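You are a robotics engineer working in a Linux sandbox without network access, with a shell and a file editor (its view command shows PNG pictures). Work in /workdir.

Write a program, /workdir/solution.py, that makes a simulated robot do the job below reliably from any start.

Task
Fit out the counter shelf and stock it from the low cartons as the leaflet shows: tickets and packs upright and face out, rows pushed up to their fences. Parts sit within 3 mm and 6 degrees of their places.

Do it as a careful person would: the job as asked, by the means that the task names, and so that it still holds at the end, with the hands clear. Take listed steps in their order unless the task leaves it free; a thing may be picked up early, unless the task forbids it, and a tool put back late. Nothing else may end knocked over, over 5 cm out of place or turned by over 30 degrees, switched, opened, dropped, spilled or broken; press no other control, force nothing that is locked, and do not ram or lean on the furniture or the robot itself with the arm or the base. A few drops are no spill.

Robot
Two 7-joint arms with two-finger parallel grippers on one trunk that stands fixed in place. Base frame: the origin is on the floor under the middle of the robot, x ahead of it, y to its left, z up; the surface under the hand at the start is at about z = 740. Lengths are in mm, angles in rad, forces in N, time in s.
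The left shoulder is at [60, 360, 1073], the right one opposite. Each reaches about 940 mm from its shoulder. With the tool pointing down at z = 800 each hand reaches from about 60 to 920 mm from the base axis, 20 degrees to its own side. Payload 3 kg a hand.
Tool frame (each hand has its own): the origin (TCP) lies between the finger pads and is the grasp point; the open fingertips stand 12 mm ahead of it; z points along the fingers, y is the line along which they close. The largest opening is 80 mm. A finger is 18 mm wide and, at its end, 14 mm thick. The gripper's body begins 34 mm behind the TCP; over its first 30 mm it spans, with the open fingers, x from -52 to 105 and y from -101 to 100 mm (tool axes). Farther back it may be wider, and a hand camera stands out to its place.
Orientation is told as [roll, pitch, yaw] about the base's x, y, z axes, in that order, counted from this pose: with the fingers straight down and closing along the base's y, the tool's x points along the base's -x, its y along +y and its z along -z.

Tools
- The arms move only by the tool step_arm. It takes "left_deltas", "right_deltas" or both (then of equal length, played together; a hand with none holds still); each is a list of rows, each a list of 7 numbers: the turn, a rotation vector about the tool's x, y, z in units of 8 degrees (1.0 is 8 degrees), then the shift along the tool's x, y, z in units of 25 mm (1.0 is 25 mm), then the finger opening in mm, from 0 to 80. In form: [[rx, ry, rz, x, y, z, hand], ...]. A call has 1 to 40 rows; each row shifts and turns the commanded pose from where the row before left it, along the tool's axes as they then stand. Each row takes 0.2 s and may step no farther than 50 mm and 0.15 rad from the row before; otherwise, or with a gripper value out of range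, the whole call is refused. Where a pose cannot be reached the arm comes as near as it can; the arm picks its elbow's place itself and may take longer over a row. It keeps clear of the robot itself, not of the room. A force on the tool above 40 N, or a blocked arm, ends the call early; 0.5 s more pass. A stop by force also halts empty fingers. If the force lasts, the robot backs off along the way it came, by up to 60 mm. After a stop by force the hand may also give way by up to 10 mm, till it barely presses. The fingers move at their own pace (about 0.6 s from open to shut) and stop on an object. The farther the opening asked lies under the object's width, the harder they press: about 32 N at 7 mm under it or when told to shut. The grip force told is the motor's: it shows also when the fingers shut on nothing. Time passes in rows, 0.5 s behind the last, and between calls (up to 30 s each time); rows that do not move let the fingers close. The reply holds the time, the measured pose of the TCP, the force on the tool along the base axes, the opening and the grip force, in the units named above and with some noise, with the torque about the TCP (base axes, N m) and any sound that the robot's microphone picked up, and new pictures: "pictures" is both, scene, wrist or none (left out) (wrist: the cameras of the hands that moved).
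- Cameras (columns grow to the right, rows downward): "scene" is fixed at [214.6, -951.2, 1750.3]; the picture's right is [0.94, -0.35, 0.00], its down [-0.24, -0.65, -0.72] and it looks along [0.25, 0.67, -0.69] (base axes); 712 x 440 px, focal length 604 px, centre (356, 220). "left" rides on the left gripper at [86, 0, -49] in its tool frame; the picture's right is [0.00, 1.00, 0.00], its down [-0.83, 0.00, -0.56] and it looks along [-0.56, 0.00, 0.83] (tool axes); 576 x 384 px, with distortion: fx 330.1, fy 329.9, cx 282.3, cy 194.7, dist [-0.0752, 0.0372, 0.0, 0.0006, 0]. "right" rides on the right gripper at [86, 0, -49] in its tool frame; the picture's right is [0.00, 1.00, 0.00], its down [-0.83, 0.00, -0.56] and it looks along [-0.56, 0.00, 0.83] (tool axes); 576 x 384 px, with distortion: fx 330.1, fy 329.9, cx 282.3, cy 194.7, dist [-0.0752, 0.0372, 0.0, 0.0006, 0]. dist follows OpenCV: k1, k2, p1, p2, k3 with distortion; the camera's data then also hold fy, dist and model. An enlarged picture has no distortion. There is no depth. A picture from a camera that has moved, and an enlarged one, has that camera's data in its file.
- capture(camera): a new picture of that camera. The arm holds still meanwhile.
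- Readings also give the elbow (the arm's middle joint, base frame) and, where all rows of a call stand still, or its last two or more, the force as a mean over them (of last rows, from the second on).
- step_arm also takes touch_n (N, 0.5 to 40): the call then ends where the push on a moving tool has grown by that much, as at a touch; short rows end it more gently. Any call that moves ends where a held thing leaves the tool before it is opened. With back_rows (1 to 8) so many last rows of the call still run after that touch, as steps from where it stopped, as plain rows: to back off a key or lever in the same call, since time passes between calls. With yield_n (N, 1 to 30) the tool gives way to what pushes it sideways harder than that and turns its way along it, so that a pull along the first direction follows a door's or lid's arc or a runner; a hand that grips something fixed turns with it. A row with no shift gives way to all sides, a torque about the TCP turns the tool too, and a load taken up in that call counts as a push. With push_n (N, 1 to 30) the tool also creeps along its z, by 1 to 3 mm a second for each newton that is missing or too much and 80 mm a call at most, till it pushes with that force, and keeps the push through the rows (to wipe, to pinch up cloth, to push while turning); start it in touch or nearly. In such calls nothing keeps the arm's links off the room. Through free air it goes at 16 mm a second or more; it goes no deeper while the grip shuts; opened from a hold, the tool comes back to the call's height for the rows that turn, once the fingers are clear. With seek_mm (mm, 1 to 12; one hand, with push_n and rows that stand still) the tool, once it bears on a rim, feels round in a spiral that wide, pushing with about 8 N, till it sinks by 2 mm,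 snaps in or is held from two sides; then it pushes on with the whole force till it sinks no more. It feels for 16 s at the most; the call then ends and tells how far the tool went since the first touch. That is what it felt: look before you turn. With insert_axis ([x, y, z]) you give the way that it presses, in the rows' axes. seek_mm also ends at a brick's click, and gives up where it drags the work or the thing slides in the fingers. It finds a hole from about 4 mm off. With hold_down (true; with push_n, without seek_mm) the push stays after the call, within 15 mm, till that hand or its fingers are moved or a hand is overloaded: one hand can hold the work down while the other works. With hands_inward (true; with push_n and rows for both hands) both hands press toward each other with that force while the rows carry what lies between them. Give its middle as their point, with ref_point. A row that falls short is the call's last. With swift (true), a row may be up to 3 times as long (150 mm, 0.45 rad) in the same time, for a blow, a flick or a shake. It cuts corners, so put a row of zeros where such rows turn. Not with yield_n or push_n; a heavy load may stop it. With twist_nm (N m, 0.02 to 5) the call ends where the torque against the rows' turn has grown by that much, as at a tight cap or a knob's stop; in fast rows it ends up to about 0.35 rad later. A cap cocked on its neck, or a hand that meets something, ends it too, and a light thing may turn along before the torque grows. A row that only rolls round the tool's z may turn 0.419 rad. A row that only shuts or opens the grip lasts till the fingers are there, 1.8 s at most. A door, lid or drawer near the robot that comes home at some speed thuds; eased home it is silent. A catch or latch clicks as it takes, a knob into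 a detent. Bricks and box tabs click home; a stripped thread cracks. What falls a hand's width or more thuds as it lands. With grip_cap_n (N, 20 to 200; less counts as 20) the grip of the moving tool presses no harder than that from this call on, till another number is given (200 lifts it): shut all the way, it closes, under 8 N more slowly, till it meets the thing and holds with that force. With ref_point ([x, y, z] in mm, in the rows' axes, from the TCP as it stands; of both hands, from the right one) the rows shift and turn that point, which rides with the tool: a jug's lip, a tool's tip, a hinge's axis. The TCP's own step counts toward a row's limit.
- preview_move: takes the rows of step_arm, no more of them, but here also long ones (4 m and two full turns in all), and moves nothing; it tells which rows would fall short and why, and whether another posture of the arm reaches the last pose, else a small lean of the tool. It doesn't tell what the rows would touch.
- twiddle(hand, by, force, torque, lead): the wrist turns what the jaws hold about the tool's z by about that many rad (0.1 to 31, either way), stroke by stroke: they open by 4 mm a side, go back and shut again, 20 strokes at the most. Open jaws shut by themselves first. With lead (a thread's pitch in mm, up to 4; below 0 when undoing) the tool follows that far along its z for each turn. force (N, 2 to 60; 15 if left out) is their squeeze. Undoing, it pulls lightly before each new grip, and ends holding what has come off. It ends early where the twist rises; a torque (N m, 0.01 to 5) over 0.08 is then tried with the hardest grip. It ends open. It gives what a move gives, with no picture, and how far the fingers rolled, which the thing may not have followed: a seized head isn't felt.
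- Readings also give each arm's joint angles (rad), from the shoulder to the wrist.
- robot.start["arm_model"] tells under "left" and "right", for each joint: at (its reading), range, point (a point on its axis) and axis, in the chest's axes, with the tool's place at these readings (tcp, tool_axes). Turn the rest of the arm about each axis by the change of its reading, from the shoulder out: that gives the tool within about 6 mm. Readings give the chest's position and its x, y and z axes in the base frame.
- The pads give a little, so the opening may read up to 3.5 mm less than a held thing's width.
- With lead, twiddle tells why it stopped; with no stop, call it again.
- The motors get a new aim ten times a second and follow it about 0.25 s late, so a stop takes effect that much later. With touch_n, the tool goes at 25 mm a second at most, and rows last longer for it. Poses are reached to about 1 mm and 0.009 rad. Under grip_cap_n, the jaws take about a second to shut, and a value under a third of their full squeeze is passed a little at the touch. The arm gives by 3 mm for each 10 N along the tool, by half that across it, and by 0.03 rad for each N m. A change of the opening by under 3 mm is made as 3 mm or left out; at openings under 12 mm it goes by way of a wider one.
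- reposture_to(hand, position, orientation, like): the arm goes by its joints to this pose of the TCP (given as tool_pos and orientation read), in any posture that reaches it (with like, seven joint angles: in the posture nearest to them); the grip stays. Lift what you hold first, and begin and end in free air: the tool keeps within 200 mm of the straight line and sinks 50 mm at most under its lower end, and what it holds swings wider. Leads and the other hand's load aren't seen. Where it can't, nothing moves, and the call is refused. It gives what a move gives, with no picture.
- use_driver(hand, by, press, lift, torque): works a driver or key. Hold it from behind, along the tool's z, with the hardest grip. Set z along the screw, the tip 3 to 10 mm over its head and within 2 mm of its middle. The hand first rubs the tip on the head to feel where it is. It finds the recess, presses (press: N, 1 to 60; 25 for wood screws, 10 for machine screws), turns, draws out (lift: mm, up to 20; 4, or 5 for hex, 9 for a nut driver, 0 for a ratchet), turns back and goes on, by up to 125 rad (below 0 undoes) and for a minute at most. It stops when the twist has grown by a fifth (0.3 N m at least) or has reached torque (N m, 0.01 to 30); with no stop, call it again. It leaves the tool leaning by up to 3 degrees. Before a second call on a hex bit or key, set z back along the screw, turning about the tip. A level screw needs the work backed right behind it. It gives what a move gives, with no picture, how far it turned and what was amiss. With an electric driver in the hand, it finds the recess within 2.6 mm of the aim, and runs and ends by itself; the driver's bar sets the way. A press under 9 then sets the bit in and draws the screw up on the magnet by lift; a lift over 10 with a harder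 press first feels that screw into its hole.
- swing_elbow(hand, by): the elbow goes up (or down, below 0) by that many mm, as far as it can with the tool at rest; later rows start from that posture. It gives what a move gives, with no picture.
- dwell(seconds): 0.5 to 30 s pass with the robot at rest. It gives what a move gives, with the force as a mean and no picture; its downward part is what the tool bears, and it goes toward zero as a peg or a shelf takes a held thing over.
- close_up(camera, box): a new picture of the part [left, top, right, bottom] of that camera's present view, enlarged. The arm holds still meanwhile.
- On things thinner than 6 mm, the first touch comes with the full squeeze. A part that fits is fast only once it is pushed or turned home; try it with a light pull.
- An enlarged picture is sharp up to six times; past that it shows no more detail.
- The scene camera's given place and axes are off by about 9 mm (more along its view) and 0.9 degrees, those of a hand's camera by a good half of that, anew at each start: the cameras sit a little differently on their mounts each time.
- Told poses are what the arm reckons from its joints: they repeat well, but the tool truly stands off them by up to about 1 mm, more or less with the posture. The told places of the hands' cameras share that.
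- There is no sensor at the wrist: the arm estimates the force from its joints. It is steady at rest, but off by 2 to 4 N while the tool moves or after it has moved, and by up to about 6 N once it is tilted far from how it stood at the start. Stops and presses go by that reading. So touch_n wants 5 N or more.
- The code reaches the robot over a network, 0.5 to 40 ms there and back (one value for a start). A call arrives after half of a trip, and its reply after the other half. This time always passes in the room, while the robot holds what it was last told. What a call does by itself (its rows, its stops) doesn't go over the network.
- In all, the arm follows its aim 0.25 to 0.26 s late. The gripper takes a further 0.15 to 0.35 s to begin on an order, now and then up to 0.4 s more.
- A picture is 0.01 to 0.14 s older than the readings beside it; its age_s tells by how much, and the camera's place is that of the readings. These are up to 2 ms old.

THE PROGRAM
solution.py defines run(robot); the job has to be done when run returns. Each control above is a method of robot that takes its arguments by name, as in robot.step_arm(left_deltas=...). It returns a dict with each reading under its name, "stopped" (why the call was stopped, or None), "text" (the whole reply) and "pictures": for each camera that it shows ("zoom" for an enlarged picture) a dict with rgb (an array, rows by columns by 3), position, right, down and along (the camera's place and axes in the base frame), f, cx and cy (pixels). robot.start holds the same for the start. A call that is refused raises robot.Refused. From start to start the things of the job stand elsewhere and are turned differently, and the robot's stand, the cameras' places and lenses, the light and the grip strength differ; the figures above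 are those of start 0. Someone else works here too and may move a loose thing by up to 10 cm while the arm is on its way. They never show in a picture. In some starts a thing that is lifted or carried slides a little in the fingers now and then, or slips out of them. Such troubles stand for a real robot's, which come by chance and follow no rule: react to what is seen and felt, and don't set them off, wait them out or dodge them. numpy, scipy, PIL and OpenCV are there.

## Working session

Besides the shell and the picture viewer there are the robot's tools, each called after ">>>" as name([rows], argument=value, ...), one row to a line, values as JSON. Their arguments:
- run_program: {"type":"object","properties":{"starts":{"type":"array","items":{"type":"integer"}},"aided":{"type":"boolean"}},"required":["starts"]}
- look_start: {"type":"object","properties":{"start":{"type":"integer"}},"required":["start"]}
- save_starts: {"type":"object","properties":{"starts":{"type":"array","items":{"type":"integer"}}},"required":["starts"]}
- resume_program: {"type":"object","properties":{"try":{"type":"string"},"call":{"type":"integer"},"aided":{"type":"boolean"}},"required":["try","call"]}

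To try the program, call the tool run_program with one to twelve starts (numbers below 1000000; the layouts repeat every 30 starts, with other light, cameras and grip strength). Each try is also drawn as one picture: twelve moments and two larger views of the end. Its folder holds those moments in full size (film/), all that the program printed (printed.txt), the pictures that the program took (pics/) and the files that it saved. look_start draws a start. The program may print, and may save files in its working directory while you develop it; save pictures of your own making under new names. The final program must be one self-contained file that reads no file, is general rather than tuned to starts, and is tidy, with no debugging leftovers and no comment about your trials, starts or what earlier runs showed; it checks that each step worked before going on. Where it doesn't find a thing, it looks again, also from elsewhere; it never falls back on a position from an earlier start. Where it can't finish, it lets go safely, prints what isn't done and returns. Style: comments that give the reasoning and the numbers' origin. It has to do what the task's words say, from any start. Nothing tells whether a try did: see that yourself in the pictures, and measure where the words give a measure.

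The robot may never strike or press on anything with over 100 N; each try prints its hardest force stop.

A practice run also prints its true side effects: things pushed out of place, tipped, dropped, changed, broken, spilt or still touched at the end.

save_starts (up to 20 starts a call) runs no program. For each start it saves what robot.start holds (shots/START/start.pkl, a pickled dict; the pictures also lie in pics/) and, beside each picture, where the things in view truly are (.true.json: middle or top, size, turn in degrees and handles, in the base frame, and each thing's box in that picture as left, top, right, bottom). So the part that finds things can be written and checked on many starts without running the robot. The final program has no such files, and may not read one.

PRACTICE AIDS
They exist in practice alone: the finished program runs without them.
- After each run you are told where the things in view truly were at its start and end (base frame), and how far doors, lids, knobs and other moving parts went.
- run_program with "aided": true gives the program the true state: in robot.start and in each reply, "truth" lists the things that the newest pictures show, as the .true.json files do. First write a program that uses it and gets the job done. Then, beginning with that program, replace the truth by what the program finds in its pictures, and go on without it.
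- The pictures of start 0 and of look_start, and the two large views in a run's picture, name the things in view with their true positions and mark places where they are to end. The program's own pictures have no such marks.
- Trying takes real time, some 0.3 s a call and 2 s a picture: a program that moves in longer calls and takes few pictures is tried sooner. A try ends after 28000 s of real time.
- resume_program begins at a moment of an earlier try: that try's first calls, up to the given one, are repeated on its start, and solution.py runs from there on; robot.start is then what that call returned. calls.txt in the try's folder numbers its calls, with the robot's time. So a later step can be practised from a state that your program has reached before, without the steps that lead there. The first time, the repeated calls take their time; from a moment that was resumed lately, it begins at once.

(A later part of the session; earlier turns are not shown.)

```bash
cd /workdir && cat src/60_job.py && cat dev/debug.py dev/resume.py dev/drops.py dev/ed.py build.sh dev/x.sh && cat runs/039_start11/log.txt
```

```text
# ---------------------------------------------------------------- the job

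FENCE_X = -2.1             # midway between the front rail and the deck
ATTEMPTS = 5

# A lavender pack is so tall that fingers cannot push it low enough: it would tip. So it is set
# down leaning back by this much, which makes room for the front finger, and rocks upright against
# the row as the fingers leave.
LEAN = np.radians(13)


class Job:
    def __init__(self, robot):
        self.arms = [Arm(robot, "left"), Arm(robot, "right")]
        self.shelf = Frame.at(500, 40, DECK_Z)
        self.active, self.parked = None, set()
        self.known = {kind: [] for kind in KINDS}    # where things of each kind were seen to stand
        self.placed = {}                             # seat: the kind there, and its frame in the shelf's

    # ---- sharing the room between the arms

    def use(self, arm):
        """Sends the other arm out of the way, to its own side and with its elbow up."""
        for other in self.arms:
            if other is not arm and other not in self.parked:
                other.move(*other.way_to(hand(400, other.side * 620, 1050, -other.side * 0.8), 950))
                other.take_posture(ELBOW_UP)
                self.parked.add(other)
        self.parked.discard(arm)
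        self.active = arm
        return arm

    def nearest(self, *places):
        return min(self.arms, key=lambda arm: max(map(arm.stretch, places)))

    def choose_grip(self, kind, frame, goal):
        """The arm and grip for a thing. A plate is taken off its middle, so that the camera sees
        past its end; a pack only where the arm would not reach it or its goal otherwise."""
        first = self.nearest(frame) if kind.is_pack else self.nearest(frame, goal)
        alongs = np.array([0, 0.25, -0.25]) * kind.length if kind.is_pack else [max(0, kind.length / 2 - 60)]

        def drawbacks(way):
            arm, grip = way
            return not arm.reaches(frame @ grip), arm is not first, not arm.reaches(goal @ grip)

        return min(((arm, grip_on(arm, kind, along)) for along in alongs for arm in self.arms),
                   key=drawbacks)

    # ---- finding things

    def on_shelf(self, frame):
        x, y, _ = self.shelf.inverse()(frame.origin)
        return x > -40 and abs(y) < SHELF_HALF

    def survey(self, kind, shift):
        """Rough frames of all things of a kind, from high above the cartons or the rack."""
        found = []
        for x, y in ((40, 370), (40, -350)) if kind.is_pack else ((-135, 0),):
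            middle = self.shelf @ Frame([x + shift[0], y + shift[1], 0])
            arm = self.use(self.nearest(middle))
            if kind.is_pack:
                picture = arm.look_down(middle.at_height(1150).origin)
                seen = sightings(picture, kind, middle.at_height(CARTON_Z + kind.height), (290, 130), 0.45, 4)
                found += [sighting for sighting in seen if genuine(picture, kind, *sighting)]
            else:
                picture = arm.look_down(middle.at_height(1100).origin, arm.side * np.pi / 2)
                seen = sightings(picture, kind, middle.at_height(RACK_Z + kind.height), (110, 230), 0.15, 5)
                found += [sighting for sighting in seen if sighting[0] > 0.55 * seen[0][0]]
        return [frame for _, frame in found if not self.on_shelf(frame)]

    def fetch(self, kind, spot):
        """Finds a thing of this kind and takes it; returns the arm that holds it."""
        goal = self.shelf @ spot
        known = self.known[kind]
        for shift in (None, (0, 0), (-70, 70), (70, -70)):
            if shift:
                known += self.survey(kind, shift)
            # The front of a lane is the easiest to reach, so it gets the packs from farthest away.
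            if kind.is_pack:
                known.sort(key=lambda frame: (not self.on_shelf(frame), -self.nearest(frame).stretch(goal)))
            elif kind in (DIVIDER, LONG_FENCE):
                known.sort(key=lambda frame: abs(frame.origin[1] - goal.origin[1]))
            while known:
                frame = known.pop(0)
                arm, grip = self.choose_grip(kind, goal if self.on_shelf(frame) else frame, goal)
                frame = inspect(self.use(arm), kind, frame)
                if frame:
                    chosen, grip = self.choose_grip(kind, goal if self.on_shelf(frame) else frame, goal)
                    known.insert(0, frame)
                    if chosen is arm:
                        take(arm, kind, frame, grip)
                        known.pop(0)
                        return arm
        raise Trouble("it was not found")

    # ---- dividers, fences and tickets

    def fit(self, kind, x, y):
        seat = Frame([x, y, kind.height - SEAT_DEPTH])
        if (x, y) not in self.placed:
            arm = self.fetch(kind, seat)
            if kind is DIVIDER:
                seat = seat @ Frame.at(yaw=arm.side * np.pi / 2)
            # A divider ends at the back wall, so it comes down past the wall a little in front of it.
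            hover = seat.shifted([-6.0 if kind is DIVIDER else 0, 0, SEAT_DEPTH + SAG])
            carry(arm, arm.shelf @ hover)
            if arm.feel(arm.shelf @ hover @ arm.load.grip, touch_n=8):
                raise Trouble("something is in the way of its slot")
            boxes = [other.box(arm.shelf @ place) for other, place in [*self.placed.values(), (kind, hover)]]
            place = shelf_in(arm.look(), boxes) @ seat
            held(arm, kind, 'carried')
            slot_in(arm, place)
            self.placed[x, y] = kind, seat
        self.straighten(*self.placed[x, y])

    def straighten(self, kind, seat):
        """A slot has play, and a plate that is let go may tip over to one side of it."""
        arm = self.active
        place = arm.shelf @ seat
        for attempt in range(8):
            lean, high = gauge(arm, kind, place)
            if abs(high) > 6 or abs(lean) > 8:
                raise Astray("it does not sit in its slot", place.origin)
            if abs(lean) < 2.7 + 0.1 * attempt:
                return
            nudge(arm, kind, place, lean)
        raise Trouble("it leans in its slot")

    # ---- packs

    def check_row(self, arm, kind, seats):
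        """How far the packs of a row stand off these seats."""
        picture = arm.look_down(arm.shelf(seats[-1].origin) + VIEW_HEIGHT * UP)
        offsets = []
        for seat in seats:
            place = arm.shelf @ seat
            score, seen = sightings(picture, kind, place, (kind.thickness / 3, 8), 0.08)[0]
            off = place.inverse() @ seen
            log('row', arm.robot.n, round(score, 2), off.origin, round(np.degrees(off.yaw), 1))
            if score < 0.22 or abs(off.yaw) > 0.2:
                raise Astray("it does not stand in its row", place.origin)
            offsets.append(off.origin)
        lane(arm, kind)
        return np.array(offsets)

    def push(self, kind, seat, gap):
        """Pushes a pack up to its seat from behind, with the fingers spread and as low as the
        gripper's body allows. The hand leans back a little, so that only the tips touch."""
        back, y = seat.origin[0] + kind.thickness / 2, seat.origin[1]
        arm = self.use(self.nearest(self.shelf @ seat))
        low, behind = kind.height - 43, back + gap + 4
        lean = 0.06 if arm.excess(arm.shelf @ hand(behind + 11, y, 100, 0, 0.14)) else 0.14

        def tips(x, z):
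            return arm.shelf @ hand(x, y, z, 0, lean) @ Frame([-9, 0, -12])

        start = min(behind, DECK_DEPTH - 24)
        arm.opening = 0.4 * kind.length
        arm.move(*arm.way_to(tips(behind, kind.height + 20)))
        way = [tips(behind, WALL_HEIGHT + 5), tips(start, WALL_HEIGHT + 5)] if start < behind else []
        down = tips(start - 4 * bool(way), low)
        if arm.feel(*way, down, touch_n=8) and arm.pose.origin[2] > down.origin[2] + 6:
            raise Trouble("the fingers did not get behind the row")
        arm.feel(tips(back + 0.3, low), pace=3, touch_n=8)
        log('pushed', arm.pose.origin - tips(back, low).origin)
        arm.move(arm.pose.shifted([3, 0, 2]), arm.pose.shifted([6, 0, 58]), pace=12)

    def stock(self, kind, x, y):
        seat = Frame([x, y, kind.height])
        row = [key for key, (other, _) in self.placed.items() if other is kind and key[0] < x]
        if (x, y) not in self.placed:
            slack = self.placed[row[-1]][1].origin[0] - row[-1][0] if row else 0
            spot = seat.shifted([slack + FINGER_GAP if row else 0, 0, 0])
            leant = seat.shifted([0.3 * len(row), 0, 0]) @ leaning(kind, LEAN)
            leans = kind is LAVENDER and bool(row)
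            arm = self.fetch(kind, leant.shifted([slack + 3, 0, 0]) if leans else spot)
            if not arm.reaches(self.shelf @ spot @ arm.load.grip) and kind is not LAVENDER:
                # Too far for this arm: the other takes over from the right lane, which is still empty.
                relay = arm.shelf @ Frame([kind.thickness / 2 + 8, LANES[2], kind.height])
                stand(arm, relay, 0)
                self.known[kind].append(relay)
                arm = self.fetch(kind, spot)
            if leans and not arm.excess(arm.shelf @ leant.shifted([slack + 3, 0, 0]) @ arm.load.grip):
                stand(arm, arm.shelf @ leant, 3, slack)
                self.close_up(kind, [*row, (x, y)])
            else:
                stand(arm, arm.shelf @ spot.shifted([0 if row else 0.5, 0, 0]), 3 if row else 5)
                self.placed[x, y] = kind, spot
        row.append((x, y))
        for _ in range(3):
            off = self.check_row(self.active, kind, [self.placed[key][1] for key in row])[-1]
            gap = self.placed[x, y][1].origin[0] + off[0] - x
            if gap < 2 or (kind is LAVENDER and len(row) < 4):
                return
            self.push(kind, seat, gap)
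            self.close_up(kind, row)
        raise Trouble("its row is not pushed up to the fence")

    def close_up(self, kind, row):
        self.placed.update({key: (kind, Frame([*key, kind.height])) for key in row})

    def steps(self):
        yield from ((self.fit, DIVIDER, 75.0, y) for y in GROOVES)
        for kind, y in zip((LONG_FENCE, SHORT_FENCE, LONG_FENCE), LANES):
            yield self.fit, kind, FENCE_X, y
        for kind, y in zip(TICKETS, LANES):
            yield self.fit, kind, HOLDER_X, y
        for kind, y, count in zip(PACKS, LANES, (3, 3, 4)):
            yield from ((self.stock, kind, (i + 0.5) * kind.thickness, y) for i in range(count))

    def run(self):
        for arm in self.arms:
            calibrate(self.use(arm))
            self.shelf = arm.shelf
        for step, kind, *where in self.steps():
            for attempt in range(3):
                log('=====', kind.name, where)
                try:
                    step(kind, *where)
                    break
                except Trouble as trouble:
                    print(self.arms[0].robot.n, kind.name, where, trouble); log('TROUBLE', trouble)
                    arm = self.active
                    if isinstance(trouble, Astray):
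                        if not collect(self, arm, kind, trouble.near) or 'slipped' not in str(trouble):
                            return
                    elif arm.load:
                        self.known[kind].insert(0, arm.load.home)
                        put_back(arm)
                    else:
                        let_go(arm)
            else:
                return
        self.use(None)


def run(robot):
    Job(robot).run()

# ---- development wrapper (not part of the final program)
import pickle as _pk, time as _tm
np.set_printoptions(precision=2, suppress=True, linewidth=200)
_LOG = []
def log(*a):
    if not _LOG: _LOG.append(open('log.txt', 'w'))
    print(*a, file=_LOG[0], flush=True)
class Spy:
    def __init__(s, robot):
        s.r = robot; s.start = robot.start; s.Refused = robot.Refused; s.n = 0; s.truth = robot.start.get('truth')
    def __getattr__(s, name):
        f = getattr(s.r, name)
        def g(**k):
            r = f(**k); s.n += 1
            if r.get('truth'): s.truth = r['truth']
            if name == 'step_arm':
                for h in ('left', 'right'):
                    if h + '_deltas' in k:
                        o = {a: b for a, b in k.items() if 'deltas' not in a}
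                        extra = [l for l in r['text'].split('\n') if not l.startswith(('left_', 'right_', 'chest', 'clock', 'left joints', 'right joints', 'head', 'stops so'))]
                        log(f"   #{s.n} t{r['clock']} {h[0]} n{len(k[h+'_deltas'])} {r[h+'_tool_pos']} {r[h+'_orientation']} F{r[h+'_contact_force']} w{r[h+'_grip_width']}/{k[h+'_deltas'][-1][6]:.0f} g{r[h+'_grip_force']}", o or '', ' '.join(extra)[:230])
            else: log(f"   #{s.n} {name}", r.get(k.get('hand','')+'_joint angles'))
            return r
        return g
_look = Arm.look
def _look2(self):
    p = _look(self); keep(p); return p
def keep(p, data=None):
    a = p.arm
    data = dict(data or a.reply['pictures'][a.name]); data['rgb'] = cv2.imencode('.png', np.asarray(data['rgb'], np.uint8))[1]
    _pk.dump(dict(pic=data, arm=a.name, mount=a.mount, bleed=getattr(a, 'bleed', 0.2), shelf=a.shelf and (a.shelf.origin, a.shelf.axes), truth=a.robot.truth,
                  read={k: v for k, v in a.reply.items() if k not in ('pictures', 'text', 'truth')}), open(f'p{a.robot.n:03d}.pkl', 'wb'))
Arm.look = _look2

_NAMES={'divider':'lane','long fence':'long','short fence':'short'}
def _true(arm, kind, near):
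    nm=_NAMES.get(kind.name,kind.name.split()[0])
    T=[t for t in (arm.robot.truth or []) if t['name'].startswith(nm) and np.linalg.norm(t['centre']-near)<60]
    return min(T,key=lambda t:np.linalg.norm(t['centre']-near)) if T else None
def true_of(arm, kind, frame):
    c=frame([0,0,-kind.height/2]); t=_true(arm,kind,c)
    return t and f"err {c-t['centre']} yaw {t['yaw']+90} tilt {t['tilt']}"
def held(arm, kind, tag):
    f=arm.pose@arm.load.grip.inverse()@Frame([0,0,-kind.height/2]); t=_true(arm,kind,f.origin)
    log('HELD',tag,arm.robot.n,kind.name,t and f"{f.inverse()(t['centre'])} tilt {t['tilt']}")
def lane(arm, kind):
    log('LANE',[(x['name'][:3],arm.shelf.inverse()(x['centre']).round(1).tolist(),x['yaw'],x['tilt']) for x in arm.robot.truth or [] if x['name'][:4]==kind.name[:4] and abs(x['centre'][1]-arm.shelf.origin[1])<200])
def collect(job, arm, kind, near):
    nm=_NAMES.get(kind.name,kind.name.split()[0]); n0=arm.robot.n; T={}
    def see(eye):
        try: arm.look_down(np.array(eye,float))
        except Trouble as e: log('LOOKFAIL',e)
        for t in arm.robot.truth or []:
            if t['name'].startswith(nm): T[tuple(t['centre'])]=t
    for dx,dy in ((0,0),(110,0),(-110,0)): see([near[0]+dx,near[1]+dy,1080])
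    others=[f([0,0,-kind.height/2]) for f in job.known[kind]]+[(job.shelf@p)([0,0,-kind.height/2]) for k,p in job.placed.values() if k is kind]
    C=[t for t in T.values() if t['tilt']>8 or all(np.linalg.norm(t['centre']-o)>9 for o in others)]
    _pk.dump(dict(kind=kind.name,near=near,n0=n0,n1=arm.robot.n,known={k.name:[(f.origin,f.axes) for f in v] for k,v in job.known.items()},placed=[(k.name,p.origin,p.axes) for k,p in job.placed.values()]),open(f'state{n0}.pk','wb'))
    if not C: print('  SLIP',n0,kind.name,near.round(),'not in truth'); c=near; t=None
    else:
        t=min(C,key=lambda t:np.linalg.norm((t['centre']-near)[:2])); c=t['centre']
        print('  SLIP',n0,kind.name,near.round(),'->',t['centre'],t['yaw'],'tilt',t['tilt'],t['foot_top_z'])
    if t and t['tilt']<8 and t['foot_top_z'][0]<749:
        job.known[kind].insert(0,Frame.at(c[0],c[1],c[2]+kind.height/2,np.radians(t['yaw']+90))); return True
    for dx,dy in ((0,0),(120,0),(-120,0),(0,70),(0,-70)): see([c[0]+dx,c[1]+dy,1000])
_run=run
def run(robot): _run(Spy(robot))
# ---- resume harness: RESUME=(run dir, call) set before this file
import glob as _gl
def resumed(robot):
    robot = Spy(robot)
    pics = {}
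    for h in ('left', 'right'):
        r = robot.r.capture(camera=h); pics[h] = r['pictures'][h]
    robot.start = dict(robot.start); robot.start.update({k: v for k, v in r.items() if k != 'pictures'}); robot.start['pictures'] = pics
    robot.n = RESUME[1] + 2
    job = Job(robot)
    for f in sorted(_gl.glob(f'/workdir/runs/{RESUME[0]}/p*.pkl')):
        k = _pk.load(open(f, 'rb')); a = job.arms[k['arm'] == 'right']
        if k['shelf']: a.mount, a.bleed, a.shelf = k['mount'], k['bleed'], Frame(*k['shelf'])
    for a in job.arms: a.opening = min(80, a.width) if a.read('grip_force') < 5 else 0
    job.shelf = job.arms[1].shelf
    return job
# ---- practice drops: the fingers open during chosen lifts
_rng=np.random.default_rng()
_carry=carry
DROP=dict(test=lambda arm:False)
def carry(arm, place):
    if not DROP['test'](arm): return _carry(arm, place)
    kind, grip = arm.load.kind, arm.load.grip
    tallest = DECK_Z + (kind.height if kind.is_pack else DIVIDER.height - SEAT_DEPTH)
    up, *across, _ = arm.way_to(place @ grip, tallest + SAG + kind.height + grip.origin[2])
    full=up.origin[2]-arm.pose.origin[2]+15; h=_rng.uniform(45,full+15)
    at=up.shifted(min(0,h-full)*UP)
    if h>full: at=up.shifted(unit(across[-1].origin-up.origin)*(h-full)*3)
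    arm.move(*([up] if h>full else []),at,pace=CARRY_PACE)
    arm.load=None; arm.opening=max(12,arm.width+5); arm.step([[0.]*6]*3)
    log('DROPPED',kind.name,round(h),round(full))
    raise Astray("it slipped out of the fingers (drop %d)"%h,(arm.pose@grip.inverse()).origin)
def sub(f,a,b):
    f='/workdir/'+f; s=open(f).read(); assert s.count(a)==1,(f,a,s.count(a)); open(f,'w').write(s.replace(a,b))
def cut(f,a,b,new):
    f='/workdir/'+f; s=open(f).read(); i=s.index(a); j=s.index(b,i) if b else len(s); open(f,'w').write(s[:i]+new+s[j:])
B,SH,T,H,J='src/10_base.py','src/20_shelf.py','src/30_things.py','src/40_handling.py','src/60_job.py'
#!/bin/sh
# ./build.sh [debug]
cd /workdir; if [ -n "$1" ]; then cat src/*.py dev/debug.py > solution.py; else cat src/*.py > solution.py; fi; python3 -m py_compile solution.py
#!/bin/sh
# x.sh EXPFILE : build an experiment
cd /workdir; cat src/*.py dev/debug.py dev/resume.py dev/drops.py $1 > solution.py; python3 -m py_compile solution.py
   #223 t451.9 r n3 [400.6, -619.0, 1050.6] [0.002, -0.002, 0.803] F[0.3, 0.4, 0.5] w79.8/80 g0.2  
   #224 reposture_to [-0.138, -0.382, -0.489, 2.482, -0.204, 1.012, -1.29]
   #225 t453.4 l n1 [483.0, 154.4, 910.4] [0.006, 0.599, -1.567] F[0.4, 0.2, -1.1] w79.5/80 g0.1 {'pictures': 'wrist'} 
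   #226 t456.6 l n9 [482.6, 260.2, 783.4] [0.003, -0.005, -1.571] F[1.3, -0.2, -1.3] w12.0/12 g0.1  
   #227 t459.2 l n13 [481.5, 260.4, 771.2] [-0.002, 0.0, -1.569] F[1.2, -0.6, -0.2] w12.0/12 g0.1 {'touch_n': 5} stopped in row 10 (left hand): the force on the tool changed by as much as was asked; the commanded pose now lies on the row's line, as far along as the tool got
   #228 t459.9 l n1 [481.4, 260.5, 783.3] [-0.002, 0.0, -1.569] F[1.5, 0.2, -1.0] w12.0/12 g0.1  
   #229 t461.1 l n3 [481.6, 288.0, 781.6] [0.01, 0.0, -1.571] F[2.4, -0.4, -0.1] w61.3/61 g0.1  
   #230 t462.6 l n5 [481.8, 288.3, 768.8] [-0.002, 0.0, -1.57] F[1.7, 0.1, 0.2] w61.3/61 g0.1 {'touch_n': 6} 
   #231 t464.5 l n2 [481.8, 288.3, 768.8] [-0.002, 0.0, -1.57] F[1.7, 0.1, 0.2] w50.4/0 g17.3 {'grip_cap_n': 20} 
   #232 t465.9 l n4 [482.1, 288.7, 783.1] [-0.002, 0.0, -1.57] F[1.2, 0.8, -1.4] w50.4/0 g17.3  
   #233 t466.6 l n1 [482.2, 288.6, 783.2] [-0.002, 0.0, -1.57] F[1.3, 0.7, -1.2] w50.4/0 g16.9 {'pictures': 'wrist'} 
   #234 t471.8 l n23 [401.1, 26.2, 988.7] [-0.785, 0.002, 0.004] F[1.3, 1.6, -0.5] w50.4/0 g17.0  
   #235 t472.5 l n1 [401.2, 26.4, 988.6] [-0.785, 0.002, 0.004] F[1.1, 1.4, -0.1] w50.4/0 g16.5 {'pictures': 'wrist'} 
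   #236 t478.0 r n25 [454.7, -24.1, 1026.3] [-0.784, 0.0, -3.14] F[0.7, -0.9, 1.0] w24.1/24 g0.0  
   #237 t478.8 r n1 [454.7, -24.2, 1026.2] [-0.782, 0.002, -3.14] F[0.7, -0.3, 1.0] w24.1/24 g0.1 {'pictures': 'wrist'} 
   #238 t481.3 r n2 [455.5, 10.6, 990.6] [-0.794, 0.0, -3.138] F[0.9, -0.9, 0.1] w24.1/24 g0.0 {'touch_n': 6} 
   #239 t482.0 r n1 [455.3, 10.5, 990.6] [-0.794, 0.0, -3.138] F[0.9, -0.8, 0.2] w24.1/24 g0.0 {'pictures': 'wrist'} 
   #240 t483.4 r n2 [455.4, 10.2, 990.2] [-0.792, 0.004, -3.136] F[1.0, -2.8, 0.4] w3.1/0 g44.0 {'grip_cap_n': 200} 
   #241 t485.1 l n2 [401.5, 26.5, 988.7] [-0.785, 0.002, 0.004] F[0.9, 1.2, 0.0] w61.3/61 g0.1  
   #242 t486.4 l n4 [360.9, 117.3, 1080.9] [-0.784, 0.0, 0.007] F[1.1, -0.2, -0.9] w61.3/61 g0.0  
   #243 t487.2 r n1 [455.3, 10.5, 990.5] [-0.794, 0.0, -3.138] F[0.6, -0.4, 0.0] w3.1/0 g43.8 {'pictures': 'wrist'} 
   #244 t490.5 l n14 [400.5, 621.1, 1050.9] [-0.001, -0.005, -0.803] F[1.8, 1.0, 0.5] w61.3/61 g0.1  
   #245 reposture_to [-0.133, -0.379, -0.499, 2.477, -0.208, 1.012, -1.292]
   #246 t493.2 r n1 [455.3, 10.5, 990.5] [-0.794, 0.0, -3.138] F[-0.2, -0.7, -0.7] w3.1/0 g44.2  
   #247 t498.4 r n17 [590.2, 124.6, 864.0] [0.0, 0.003, 1.564] F[0.6, 0.3, 0.7] w3.1/0 g44.1  
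   #248 t500.7 r n1 [590.1, 124.9, 820.1] [0.0, 0.002, 1.572] F[1.6, -0.6, -0.6] w3.1/0 g43.7 {'touch_n': 8} 
   #249 t501.4 r n1 [590.1, 124.8, 820.2] [0.0, 0.004, 1.572] F[1.5, -0.6, -0.5] w3.1/0 g44.2 {'pictures': 'wrist'} 
HELD carried 249 yellow ticket [ 0.04  2.93 -2.28] tilt 1
   #250 t502.7 r n2 [590.2, 125.0, 807.4] [-0.007, -0.003, 1.573] F[1.3, 0.2, -0.6] w3.1/0 g43.9 {'touch_n': 7} 
   #251 t504.3 r n10 [590.1, 125.4, 802.8] [-0.004, -0.008, 1.576] F[0.4, 0.3, -0.3] w3.1/0 g44.4 {'touch_n': 5.5} stopped in row 5 (right hand): the force on the tool changed by as much as was asked; the commanded pose now lies on the row's line, as far along as the tool got
touch [0.33 0.26 9.99]
   #252 t519.1 r n3 [590.7, 124.0, 796.9] [0.002, -0.005, 1.585] F[0.3, -1.0, 0.7] w3.1/0 g44.4 {'push_n': 8, 'seek_mm': 3} the right tool went since the first touch: [0.1, -1.1, -5.4] stopped in row 3 (right hand): it sank and bears again, or is held from two sides; the commanded pose is now the measured one
SEEK [ 0.93 -1.14  4.09] stopped in row 3 (right hand): it sank and bears again, or is held from two sides; the commanded pose is now the measured one
   #253 t520.0 r n2 [590.5, 124.4, 800.2] [-0.003, 0.002, 1.576] F[0.0, -0.9, 0.5] w3.1/0 g43.5 {'touch_n': 7} 
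   #254 t521.4 r n6 [590.6, 123.9, 796.8] [-0.002, -0.003, 1.576] F[-0.2, -0.8, 1.5] w3.1/0 g44.3 {'touch_n': 5.5} stopped in row 4 (right hand): the force on the tool changed by as much as was asked; the commanded pose now lies on the row's line, as far along as the tool got
touch [-0.1  -0.1   3.99]
   #255 t529.6 r n3 [590.8, 126.3, 796.7] [0.009, -0.002, 1.56] F[-0.5, 1.2, 0.2] w3.1/0 g44.1 {'push_n': 8, 'seek_mm': 3} the right tool went since the first touch: [0.2, 2.4, -0.1] stopped in row 3 (right hand): it sank and bears again, or is held from two sides; the commanded pose is now the measured one
SEEK [1.03 1.16 3.89] stopped in row 3 (right hand): it sank and bears again, or is held from two sides; the commanded pose is now the measured one
   #256 t530.9 r n2 [591.6, 125.7, 796.8] [0.01, -0.002, 1.56] F[0.9, 0.9, -0.4] w12.0/12 g0.0  
   #257 t532.8 r n7 [591.3, 125.7, 838.5] [0.01, -0.002, 1.56] F[0.3, 0.6, 0.6] w12.0/12 g0.1  
   #258 t537.2 r n19 [543.8, 153.4, 875.6] [0.0, 0.6, 3.133] F[-1.1, 0.8, -0.6] w80.1/80 g0.0  
   #259 t537.9 r n1 [543.7, 153.4, 875.7] [0.0, 0.599, 3.133] F[-1.1, 0.9, -0.8] w80.1/80 g0.2 {'pictures': 'wrist'} 
placed 259 0.69 [0.01 2.96 0.  ] err [-0.12 -2.76 -4.87] yaw -1.0 tilt 7
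   #260 t539.1 r n2 [603.3, 153.5, 876.2] [0.002, 0.598, -3.14] F[-1.6, 1.9, 0.2] w80.1/80 g0.0  
   #261 t539.8 r n1 [603.2, 153.5, 876.3] [0.0, 0.598, -3.14] F[-1.7, 2.0, 0.3] w80.1/80 g0.1 {'pictures': 'wrist'} 
placed 261 0.34 [-2.18  2.28  0.  ] err [-2.31 -3.43 -4.87] yaw -1.0 tilt 7
GAUGE yellow ticket 0.0 5.5
   #262 t540.6 r n1 [603.2, 153.5, 876.3] [0.0, 0.598, -3.14] F[-1.6, 1.9, 0.2] w80.1/80 g0.1 {'pictures': 'wrist'} 
```

```bash
cd /workdir && cat dev/load.py dev/mo.py; cat dev/exp11_ok.py; cat dev/exp12.py; cat dev/exp9.py; ls runs | tr '\n' ' '; ls runs/*/state*; nproc
```

```text
import pickle,glob,sys,types
import numpy as np,cv2
np.set_printoptions(precision=2,suppress=True,linewidth=200)
for f in sorted(glob.glob('/workdir/src/*.py')): exec(compile(open(f).read(),f,'exec'))
def load(d,n):
    k=pickle.load(open(f'{d}/p{int(n):03d}.pkl','rb')); data=dict(k['pic']); data['rgb']=cv2.imdecode(data['rgb'],1)
    a=types.SimpleNamespace(name=k['arm'],side=1 if k['arm']=='left' else -1,mount=k['mount'],bleed=k['bleed'],shelf=k['shelf'] and Frame(*k['shelf']),width=k['read'][k['arm']+'_grip_width'],white=k.get('white',np.ones(3)))
    p=Picture(data,a); p.k=k; return p
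def index(d): return pickle.load(open(d+'/index.pk','rb'))
def sheet(ims,cols,name='view/a.jpg'):
    h=max(i.shape[0] for i in ims); w=max(i.shape[1] for i in ims)
    ims=[np.pad(np.clip(i if i.ndim==3 else np.dstack([i]*3),0,255).astype(np.uint8),((0,h-i.shape[0]+2),(0,w-i.shape[1]+2),(0,0))) for i in ims]
    while len(ims)%cols: ims.append(0*ims[0])
    cv2.imwrite(name,np.vstack([np.hstack(ims[i:i+cols]) for i in range(0,len(ims),cols)])[...,::-1],[1,92])
import sys,glob,cv2,pickle,numpy as np
d=sys.argv[1]; cols=int(sys.argv[2]); ims=[]
for n in sys.argv[3:]:
    if '/' in n: d=n; continue
    im=cv2.imdecode(pickle.load(open(f'{d}/p{int(n):03d}.pkl','rb'))['pic']['rgb'],1); im=cv2.resize(im[::-1,::-1,::-1],(576,384)).copy(); cv2.putText(im,n,(5,375),0,.7,(0,255,255),2); ims.append(im)
while len(ims)%cols: ims.append(0*ims[0])
cv2.imwrite('view/a.jpg',np.vstack([np.hstack(ims[i:i+cols]) for i in range(0,len(ims),cols)]),[1,92])
RESUME=('024_start69',524)
def run(robot):
    job=resumed(robot); arm=job.use(job.arms[1]); kind=LAVENDER
    f=inspect(arm,kind,Frame.at(716,-277,830,0.1))
    take(arm,kind,f,grip_on(arm,kind)); arm.reply=arm.robot.dwell(seconds=1); print('held',arm.force)
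    stand(arm,Frame.at(450,-50,756+86,np.pi/2),0)
    foot=Frame.at(435,-306,744,np.radians(6))@Frame([114-3,0,0])@Frame.at(yaw=np.radians(-2))
    r=7; arm.opening=30
    def tips(x,z): return foot@hand(x-9,0,z+12)
    arm.move(*arm.way_to(tips(-8,60)))
    arm.feel(tips(-8,8),tips(56,8),tips(52,10),tips(52,50),touch_n=8)
    foot=foot@Frame([53,0,0])
    def P(b): return foot@Frame([r-r*b,0,r])@Frame.at(pitch=-b)@Frame([-r,0,-r])
    def pose(b,w):
        rel=max(np.arcsin((kind.thickness-6.5)/w),b-0.9)
        return P(b)@Frame.at(kind.height,0,6.5,pitch=rel)@hand(-w/2,0,12,-arm.side*np.pi/2)
    arm.opening=80
    s=pose(0,80)
    arm.move(*arm.way_to(s.shifted([8,0,50])))
    arm.reply=arm.robot.swing_elbow(hand=arm.name,by=-90)
    print(arm.feel(s.shifted([8,0,3]),s.shifted([0,0,3]),touch_n=8))
    arm.feel(s.shifted([0,0,-2]),pace=2)
    last=s
    for b in np.radians(np.arange(0,86,5.)):
        arm.opening=np.interp(b,np.radians([50,75]),[80,60]); new=pose(b,arm.opening)
        off=arm.pose.origin-last.origin
        stop=arm.feel((arm.pose@last.inverse()@new).shifted(UP*np.clip(0.25*(arm.force[2]-10),-1.5,3))); last=new
        print(round(np.degrees(b)),arm.force,off.round(1),stop or '',end=' | ')
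        if round(np.degrees(b)) in (50,65,75,85): arm.look()
    arm.move(arm.pose.shifted([0,0,8]),arm.pose.shifted([-25,0,25]),pace=5); arm.look()
    arm.look_down(foot([40,0,300]))
RESUME=('020_start11',220)
def run(robot):
    job=resumed(robot); kind=YELLOW_TICKET
    A=job.use(job.arms[0]); Bm=job.arms[1]
    A.look(); t=[t for t in A.robot.truth if 'yellow' in t['name']][0]; print(t)
    c=t['centre']
    mid=Frame.at(*c,pitch=-np.pi/2); frame=mid@Frame([0,0,kind.height/2])
    def truth(tag,arm):
        arm.look(); print(tag,arm.robot.n,arm.width,arm.force,[(t['centre'],t['yaw'],t['tilt']) for t in arm.robot.truth if 'yellow' in t['name']],arm.load and (arm.pose@arm.load.grip.inverse())([0,0,-kind.height/2]))
    up=np.sign(frame.axes[2,0])
    def edge(along): return Frame.at(0,-Bm.side*along,-kind.height/2,pitch=up*np.pi/2)@hand(0,0,12,Bm.side*np.pi/2)
    A.opening=12
    s=frame@edge(0)
    A.move(*A.way_to(s.shifted(15*UP)))
    print(A.feel(s.shifted(-4*UP),pace=1.5,touch_n=5),A.pose.origin-s.origin,A.force)
    dz=(A.pose.origin-s.origin)[2]-kind.thickness/2
    frame=frame.shifted(dz*UP)
    g=edge(28)@Frame([0,0,kind.thickness/2-0.3]); s=frame@g
    A.move(A.pose.shifted(12*UP))
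    A.opening=kind.height+10
    A.move(s.shifted(15*UP),s.shifted(14*UP),s.shifted(13*UP))
    print(A.feel(s,pace=3,touch_n=6),A.pose.origin-s.origin,A.force)
    A.grip(0,grip_cap_n=20); print(A.width,A.force)
    A.load=Load(kind,g,A.width,None)
    A.move(A.pose.shifted(15*UP),pace=5); truth('lifted',A)
    meet=Frame.at(430,0,1000,roll=-Bm.side*np.pi/4)@Frame.at(yaw=-up*Bm.side*np.pi/2)
    print(np.degrees(A.angles(meet@g)))
    A.move(*A.way_to(meet@g),pace=25); truth('meet',A)
    gb=grip_on(Bm,kind,25); s=meet@gb; print(np.degrees(Bm.angles(s)))
    Bm.opening=24
    Bm.move(s@Frame([30,0,-130]),s@Frame([0,0,-50])); truth('near',Bm)
    print(Bm.feel(s,touch_n=6),Bm.pose.origin-s.origin); truth('at',Bm)
    Bm.grip(0,grip_cap_n=200); print(Bm.width,Bm.force)
    Bm.load=Load(kind,gb,Bm.width,None); A.load=None
    A.grip(kind.height+10); A.move(A.pose@Frame([0,0,-30]),A.pose@Frame([40,0,-130])); truth('handed',Bm)
    job.use(Bm)
    job.fetch=lambda *a:Bm
    job.fit(kind,HOLDER_X,0.0); truth('end',Bm)
def run(robot):
    job=Job(Spy(robot))
    for arm in job.arms:
        calibrate(job.use(arm)); job.shelf=arm.shelf
    chosen={int(_rng.integers(10)),int(_rng.integers(10,16)),int(_rng.integers(14,20))}
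    done=set(); gone=set()
    for i,(step,kind,*where) in enumerate(job.steps()):
        for attempt in range(5):
            DROP['test']=lambda arm: i in chosen and i not in done and attempt<3
            log('=====',kind.name,where)
            try:
                step(kind,*where); break
            except Trouble as trouble:
                arm=job.active; log('TROUBLE',trouble)
                if 'not found' in str(trouble) and kind in gone: break
                print(arm.robot.n,kind.name,where,str(trouble).replace('it slipped out of the fingers','slip'))
                if isinstance(trouble,Astray):
                    if not collect(job,arm,kind,trouble.near): done.add(i); gone.add(kind)
                    if 'slipped' not in str(trouble): break
                elif arm.load:
                    job.known[kind].insert(0,arm.load.home); put_back(arm)
                else:
                    let_go(arm)
                    if 'not found' in str(trouble): break
    job.use(None)
002_start1 004_start0 005_start0 006_start4 007_start11 007_start16 007_start20 008_start4 009_start4 010_start4 011_start4 012_start4 013_start4 014_start0 014_start1 014_start11 014_start16 014_start2 014_start20 014_start3 014_start5 015_start16 016_start16 017_start11 017_start20 017_start31 017_start48 017_start62 017_start65 018_start48 019_start48 020_start11 020_start16 020_start20 020_start30 020_start4 020_start40 021_start20 021_start30 021_start36 021_start37 021_start38 021_start39 021_start4 021_start40 021_start41 021_start46 022_start48 023_start48 024_start66 024_start67 024_start68 024_start69 024_start70 024_start71 024_start72 024_start73 024_start74 024_start75 025_start69 026_start69 027_start69 028_start69 029_start69 030_start69 031_start69 032_start69 033_start69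 034_start69 035_start69 036_start69 037_start69 038_start69 039_start11 runs/020_start11/state204.pk
runs/024_start66/state102.pk
runs/024_start66/state330.pk
runs/024_start66/state524.pk
runs/024_start66/state538.pk
runs/024_start66/state552.pk
runs/024_start66/state74.pk
runs/024_start66/state88.pk
runs/024_start67/state130.pk
runs/024_start67/state425.pk
runs/024_start67/state490.pk
runs/024_start68/state54.pk
runs/024_start68/state68.pk
runs/024_start69/state318.pk
runs/024_start69/state332.pk
runs/024_start69/state346.pk
runs/024_start69/state508.pk
runs/024_start69/state54.pk
runs/024_start69/state68.pk
runs/024_start69/state82.pk
runs/024_start70/state418.pk
runs/024_start70/state432.pk
runs/024_start70/state520.pk
runs/024_start70/state534.pk
runs/024_start70/state548.pk
runs/024_start70/state75.pk
runs/024_start71/state106.pk
runs/024_start71/state390.pk
runs/024_start71/state578.pk
runs/024_start71/state648.pk
runs/024_start71/state92.pk
runs/024_start72/state349.pk
runs/024_start72/state363.pk
runs/024_start72/state377.pk
runs/024_start72/state433.pk
runs/024_start72/state447.pk
runs/024_start72/state54.pk
runs/024_start72/state68.pk
runs/024_start72/state82.pk
runs/024_start73/state239.pk
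runs/024_start73/state268.pk
runs/024_start73/state36.pk
runs/024_start73/state527.pk
runs/024_start74/state177.pk
runs/024_start74/state305.pk
runs/024_start74/state319.pk
runs/024_start74/state333.pk
runs/024_start74/state503.pk
runs/024_start75/state263.pk
runs/024_start75/state277.pk
runs/024_start75/state291.pk
runs/024_start75/state461.pk
runs/024_start75/state475.pk
runs/024_start75/state489.pk
runs/024_start75/state545.pk
runs/024_start75/state559.pk
runs/024_start75/state573.pk
2
```

```bash
cd /workdir && python3 dev/mo.py runs/020_start11 3 212 runs/024_start66 338 runs/024_start67 138 runs/024_start68 76 runs/024_start71 114 runs/024_start69 516 runs/024_start70 83 runs/024_start73 44 runs/024_start71 398 runs/024_start72 455 runs/024_start73 535 runs/024_start71 656; grep -h SLIP runs/0{17,20,21,24}_*/printed.txt | grep -v "tilt 0\|tilt 1 "
```

```text
  SLIP 204 yellow ticket [460. 264. 877.] -> [482.0, 260.0, 757.0] -90.0 tilt 90 [756.0, 759.0]
  SLIP 330 travel pack [ 328. -266.  912.] -> [312.0, -276.0, 775.0] -94.0 tilt 44 [739.0, 811.0]
  SLIP 130 long fence [378. -50. 866.] -> [382.0, -51.0, 757.0] -93.0 tilt 90 [756.0, 759.0]
  SLIP 425 pocket pack [ 533. -230.  901.] not in truth
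  SLIP 490 pocket pack [ 533. -230.  889.] not in truth
  SLIP 68 divider [470. 109. 883.] -> [479.0, 111.0, 762.0] -91.0 tilt 46 [739.0, 784.0]
  SLIP 508 lavender pack [ 532. -295.  935.] not in truth
  SLIP 106 divider [559.  18. 883.] -> [571.0, 19.0, 758.0] -93.0 tilt 53 [739.0, 776.0]
  SLIP 390 travel pack [714. 509. 911.] -> [696.0, 504.0, 777.0] -76.0 tilt 32 [741.0, 814.0]
  SLIP 578 lavender pack [ 777. -183.  955.] not in truth
  SLIP 648 lavender pack [633.  21. 854.] not in truth
  SLIP 68 divider [470. 170. 861.] -> [467.0, 170.0, 774.0] -90.0 tilt 3 [746.0, 802.0]
  SLIP 447 pocket pack [553. 373. 915.] -> [582.0, 405.0, 761.0] -75.0 tilt 90 [744.0, 778.0]
  SLIP 239 blue ticket [541. 280. 807.] -> [551.0, 281.0, 792.0] -90.0 tilt 17 [767.0, 816.0]
  SLIP 268 yellow ticket [403. 283. 878.] -> [-155.0, 375.0, 1.0] -76.0 tilt 90 [0.0, 3.0]
  SLIP 527 pocket pack [521. 489. 915.] -> [500.0, 493.0, 775.0] -94.0 tilt 46 [740.0, 810.0]
  SLIP 177 blue ticket [336. -36. 878.] -> [190.0, -10.0, 1.0] -128.0 tilt 90 [0.0, 3.0]
  SLIP 503 lavender pack [ 479. -252.  927.] not in truth
  SLIP 277 yellow ticket [291. 223. 858.] -> [291.0, 223.0, 772.0] -91.0 tilt 2 [746.0, 797.0]
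```

View /workdir/view/a.jpg

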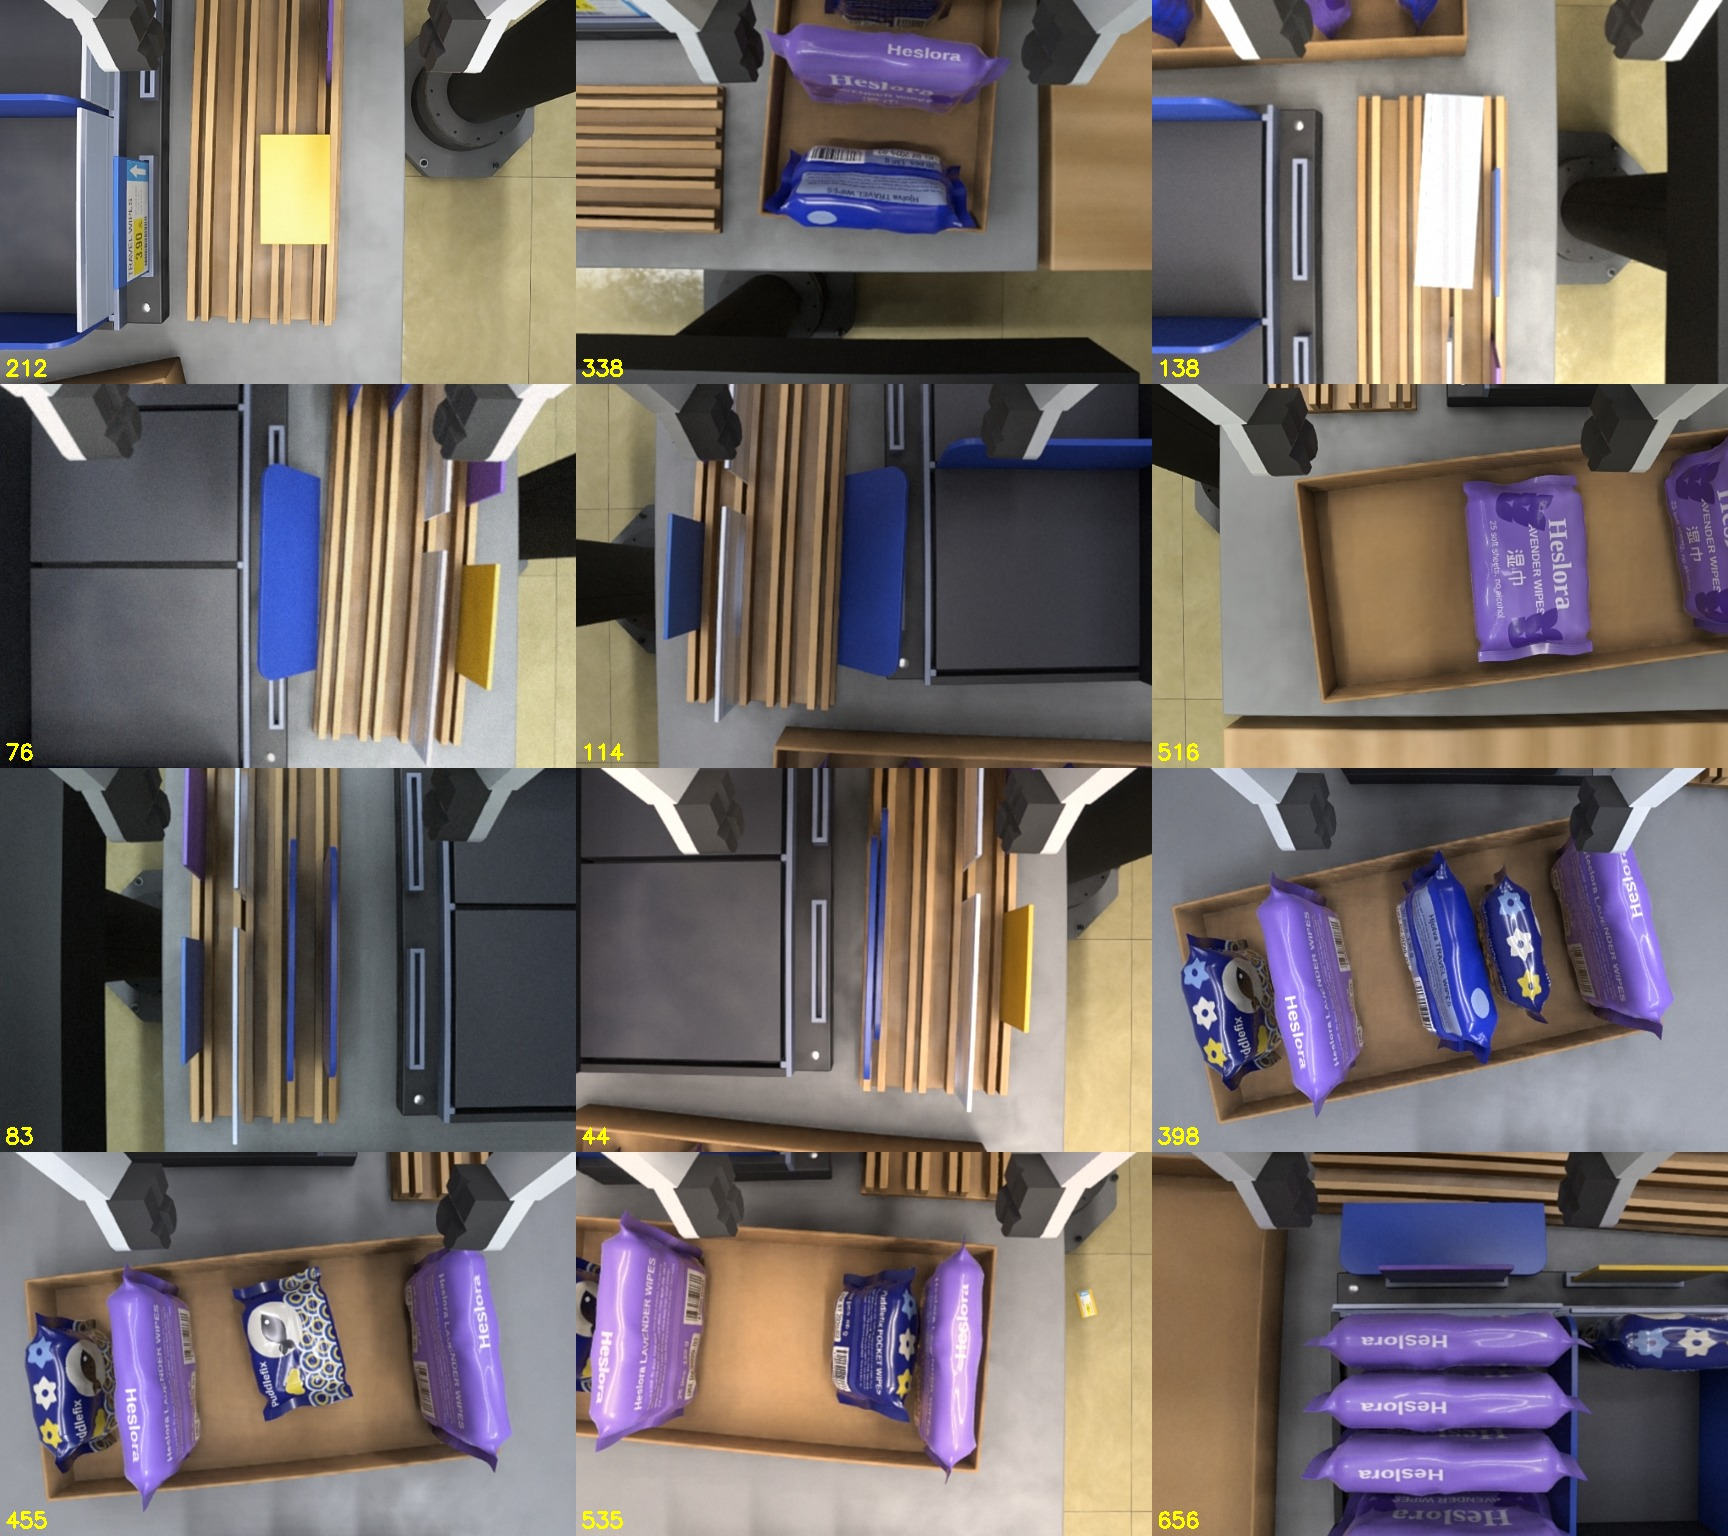

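```bash
cd /workdir && grep -H "slip" runs/0{14,17,20,21,24}_*/printed.txt | grep -v "(drop" | cut -c1-150; echo; grep -H "(drop" runs/024*/printed.txt | grep -E ":(330|130|68|508|106|390|447|527|268|177|239|75|36) " | cut -c1-120; for d in runs/0{14,17,20,21,24}_*; do echo -n "$d:$(grep -c grip_cap $d/log.txt 2>/dev/null) "; done; grep -B3 -A1 "left the tool" runs/024_start71/log.txt | cut -c1-330 | head -30
```

```text
runs/020_start11/printed.txt:204 yellow ticket [-27.3, 0.0] it slipped out of the fingers
runs/021_start4/printed.txt:365 travel pack [54.0, 130.0] it slipped out of the fingers
runs/021_start4/printed.txt:    raise Astray("it slipped out of the fingers", (self.pose @ load.grip.inverse()).origin)
runs/021_start4/printed.txt:<run_path>.Astray: it slipped out of the fingers
runs/021_start4/printed.txt:    if not collect(self, arm, kind, trouble.near) or 'slipped' not in str(trouble):
runs/021_start46/printed.txt:    if not collect(self, arm, kind, trouble.near) or 'slipped' not in str(trouble):
runs/024_start67/printed.txt:490 pocket pack [85.0, 0.0] slip
runs/024_start68/printed.txt:    raise Astray("it slipped out of the fingers", (self.pose @ load.grip.inverse()).origin)
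runs/024_start68/printed.txt:<run_path>.Astray: it slipped out of the fingers
runs/024_start71/printed.txt:390 travel pack [90.0, 130.0] slip
runs/024_start73/printed.txt:268 yellow ticket [-27.3, 0.0] slip
runs/024_start73/printed.txt:527 pocket pack [17.0, 0.0] slip

runs/024_start66/printed.txt:330 travel pack [54.0, 130.0] slip (drop 108)
runs/024_start67/printed.txt:130 long fence [-2.1, 130.0] slip (drop 76)
runs/024_start68/printed.txt:68 divider [75.0, 56.0] slip (drop 89)
runs/024_start69/printed.txt:68 divider [75.0, 56.0] slip (drop 74)
runs/024_start69/printed.txt:508 lavender pack [75.0, -130.0] slip (drop 104)
runs/024_start70/printed.txt:75 divider [75.0, -56.0] slip (drop 83)
runs/024_start71/printed.txt:106 divider [75.0, -204.0] slip (drop 89)
runs/024_start72/printed.txt:68 divider [75.0, 56.0] slip (drop 58)
runs/024_start72/printed.txt:447 pocket pack [51.0, 0.0] slip (drop 120)
runs/024_start73/printed.txt:36 divider [75.0, 204.0] slip (drop 95)
runs/024_start74/printed.txt:177 blue ticket [-27.3, 130.0] slip (drop 87)
runs/014_start0:0 runs/014_start1:0 runs/014_start11:0 runs/014_start16:0 runs/014_start2:0 runs/014_start20:0 runs/014_start3:0 runs/014_start5:0 runs/017_start11:20 runs/017_start20:17 runs/017_start31:19 runs/017_start48:19 runs/017_start62:22 runs/017_start65:19 runs/020_start11:11 runs/020_start16:17 runs/020_start20:14 runs/020_start30:3 runs/020_start4:11 runs/020_start40:9 runs/021_start20:27 runs/021_start30:22 runs/021_start36:5 runs/021_start37:23 runs/021_start38:21 runs/021_start39:21 runs/021_start4:17 runs/021_start40:6 runs/021_start41:24 runs/021_start46:24 runs/024_start66:26 runs/024_start67:28 runs/024_start68:13 runs/024_start69:26 runs/024_start70:23 runs/024_start71:23 runs/024_start72:27 runs/024_start73:20 runs/024_start74:24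 runs/024_start75:33    #387 t793.2 l n2 [714.6, 507.8, 801.7] [0.0, 0.002, -1.328] F[-0.3, 0.6, 1.7] w42.2/43 g0.0 {'touch_n': 8} 
   #388 t794.7 l n2 [714.8, 507.9, 802.0] [-0.002, 0.002, -1.328] F[-0.1, 0.5, 1.7] w35.5/0 g19.9 {'grip_cap_n': 20} 
   #389 t796.0 l n4 [714.6, 508.1, 816.5] [-0.002, 0.002, -1.328] F[-0.8, -0.1, -1.0] w35.5/0 g19.7  
   #390 t797.2 l n4 [714.2, 507.6, 905.2] [0.003, 0.002, -1.33] F[-0.2, -0.1, 1.3] w30.7/0 g0.1  stopped in row 4 (left hand): the held thing left the tool; the commanded pose is now the measured one
TROUBLE it slipped out of the fingers
```

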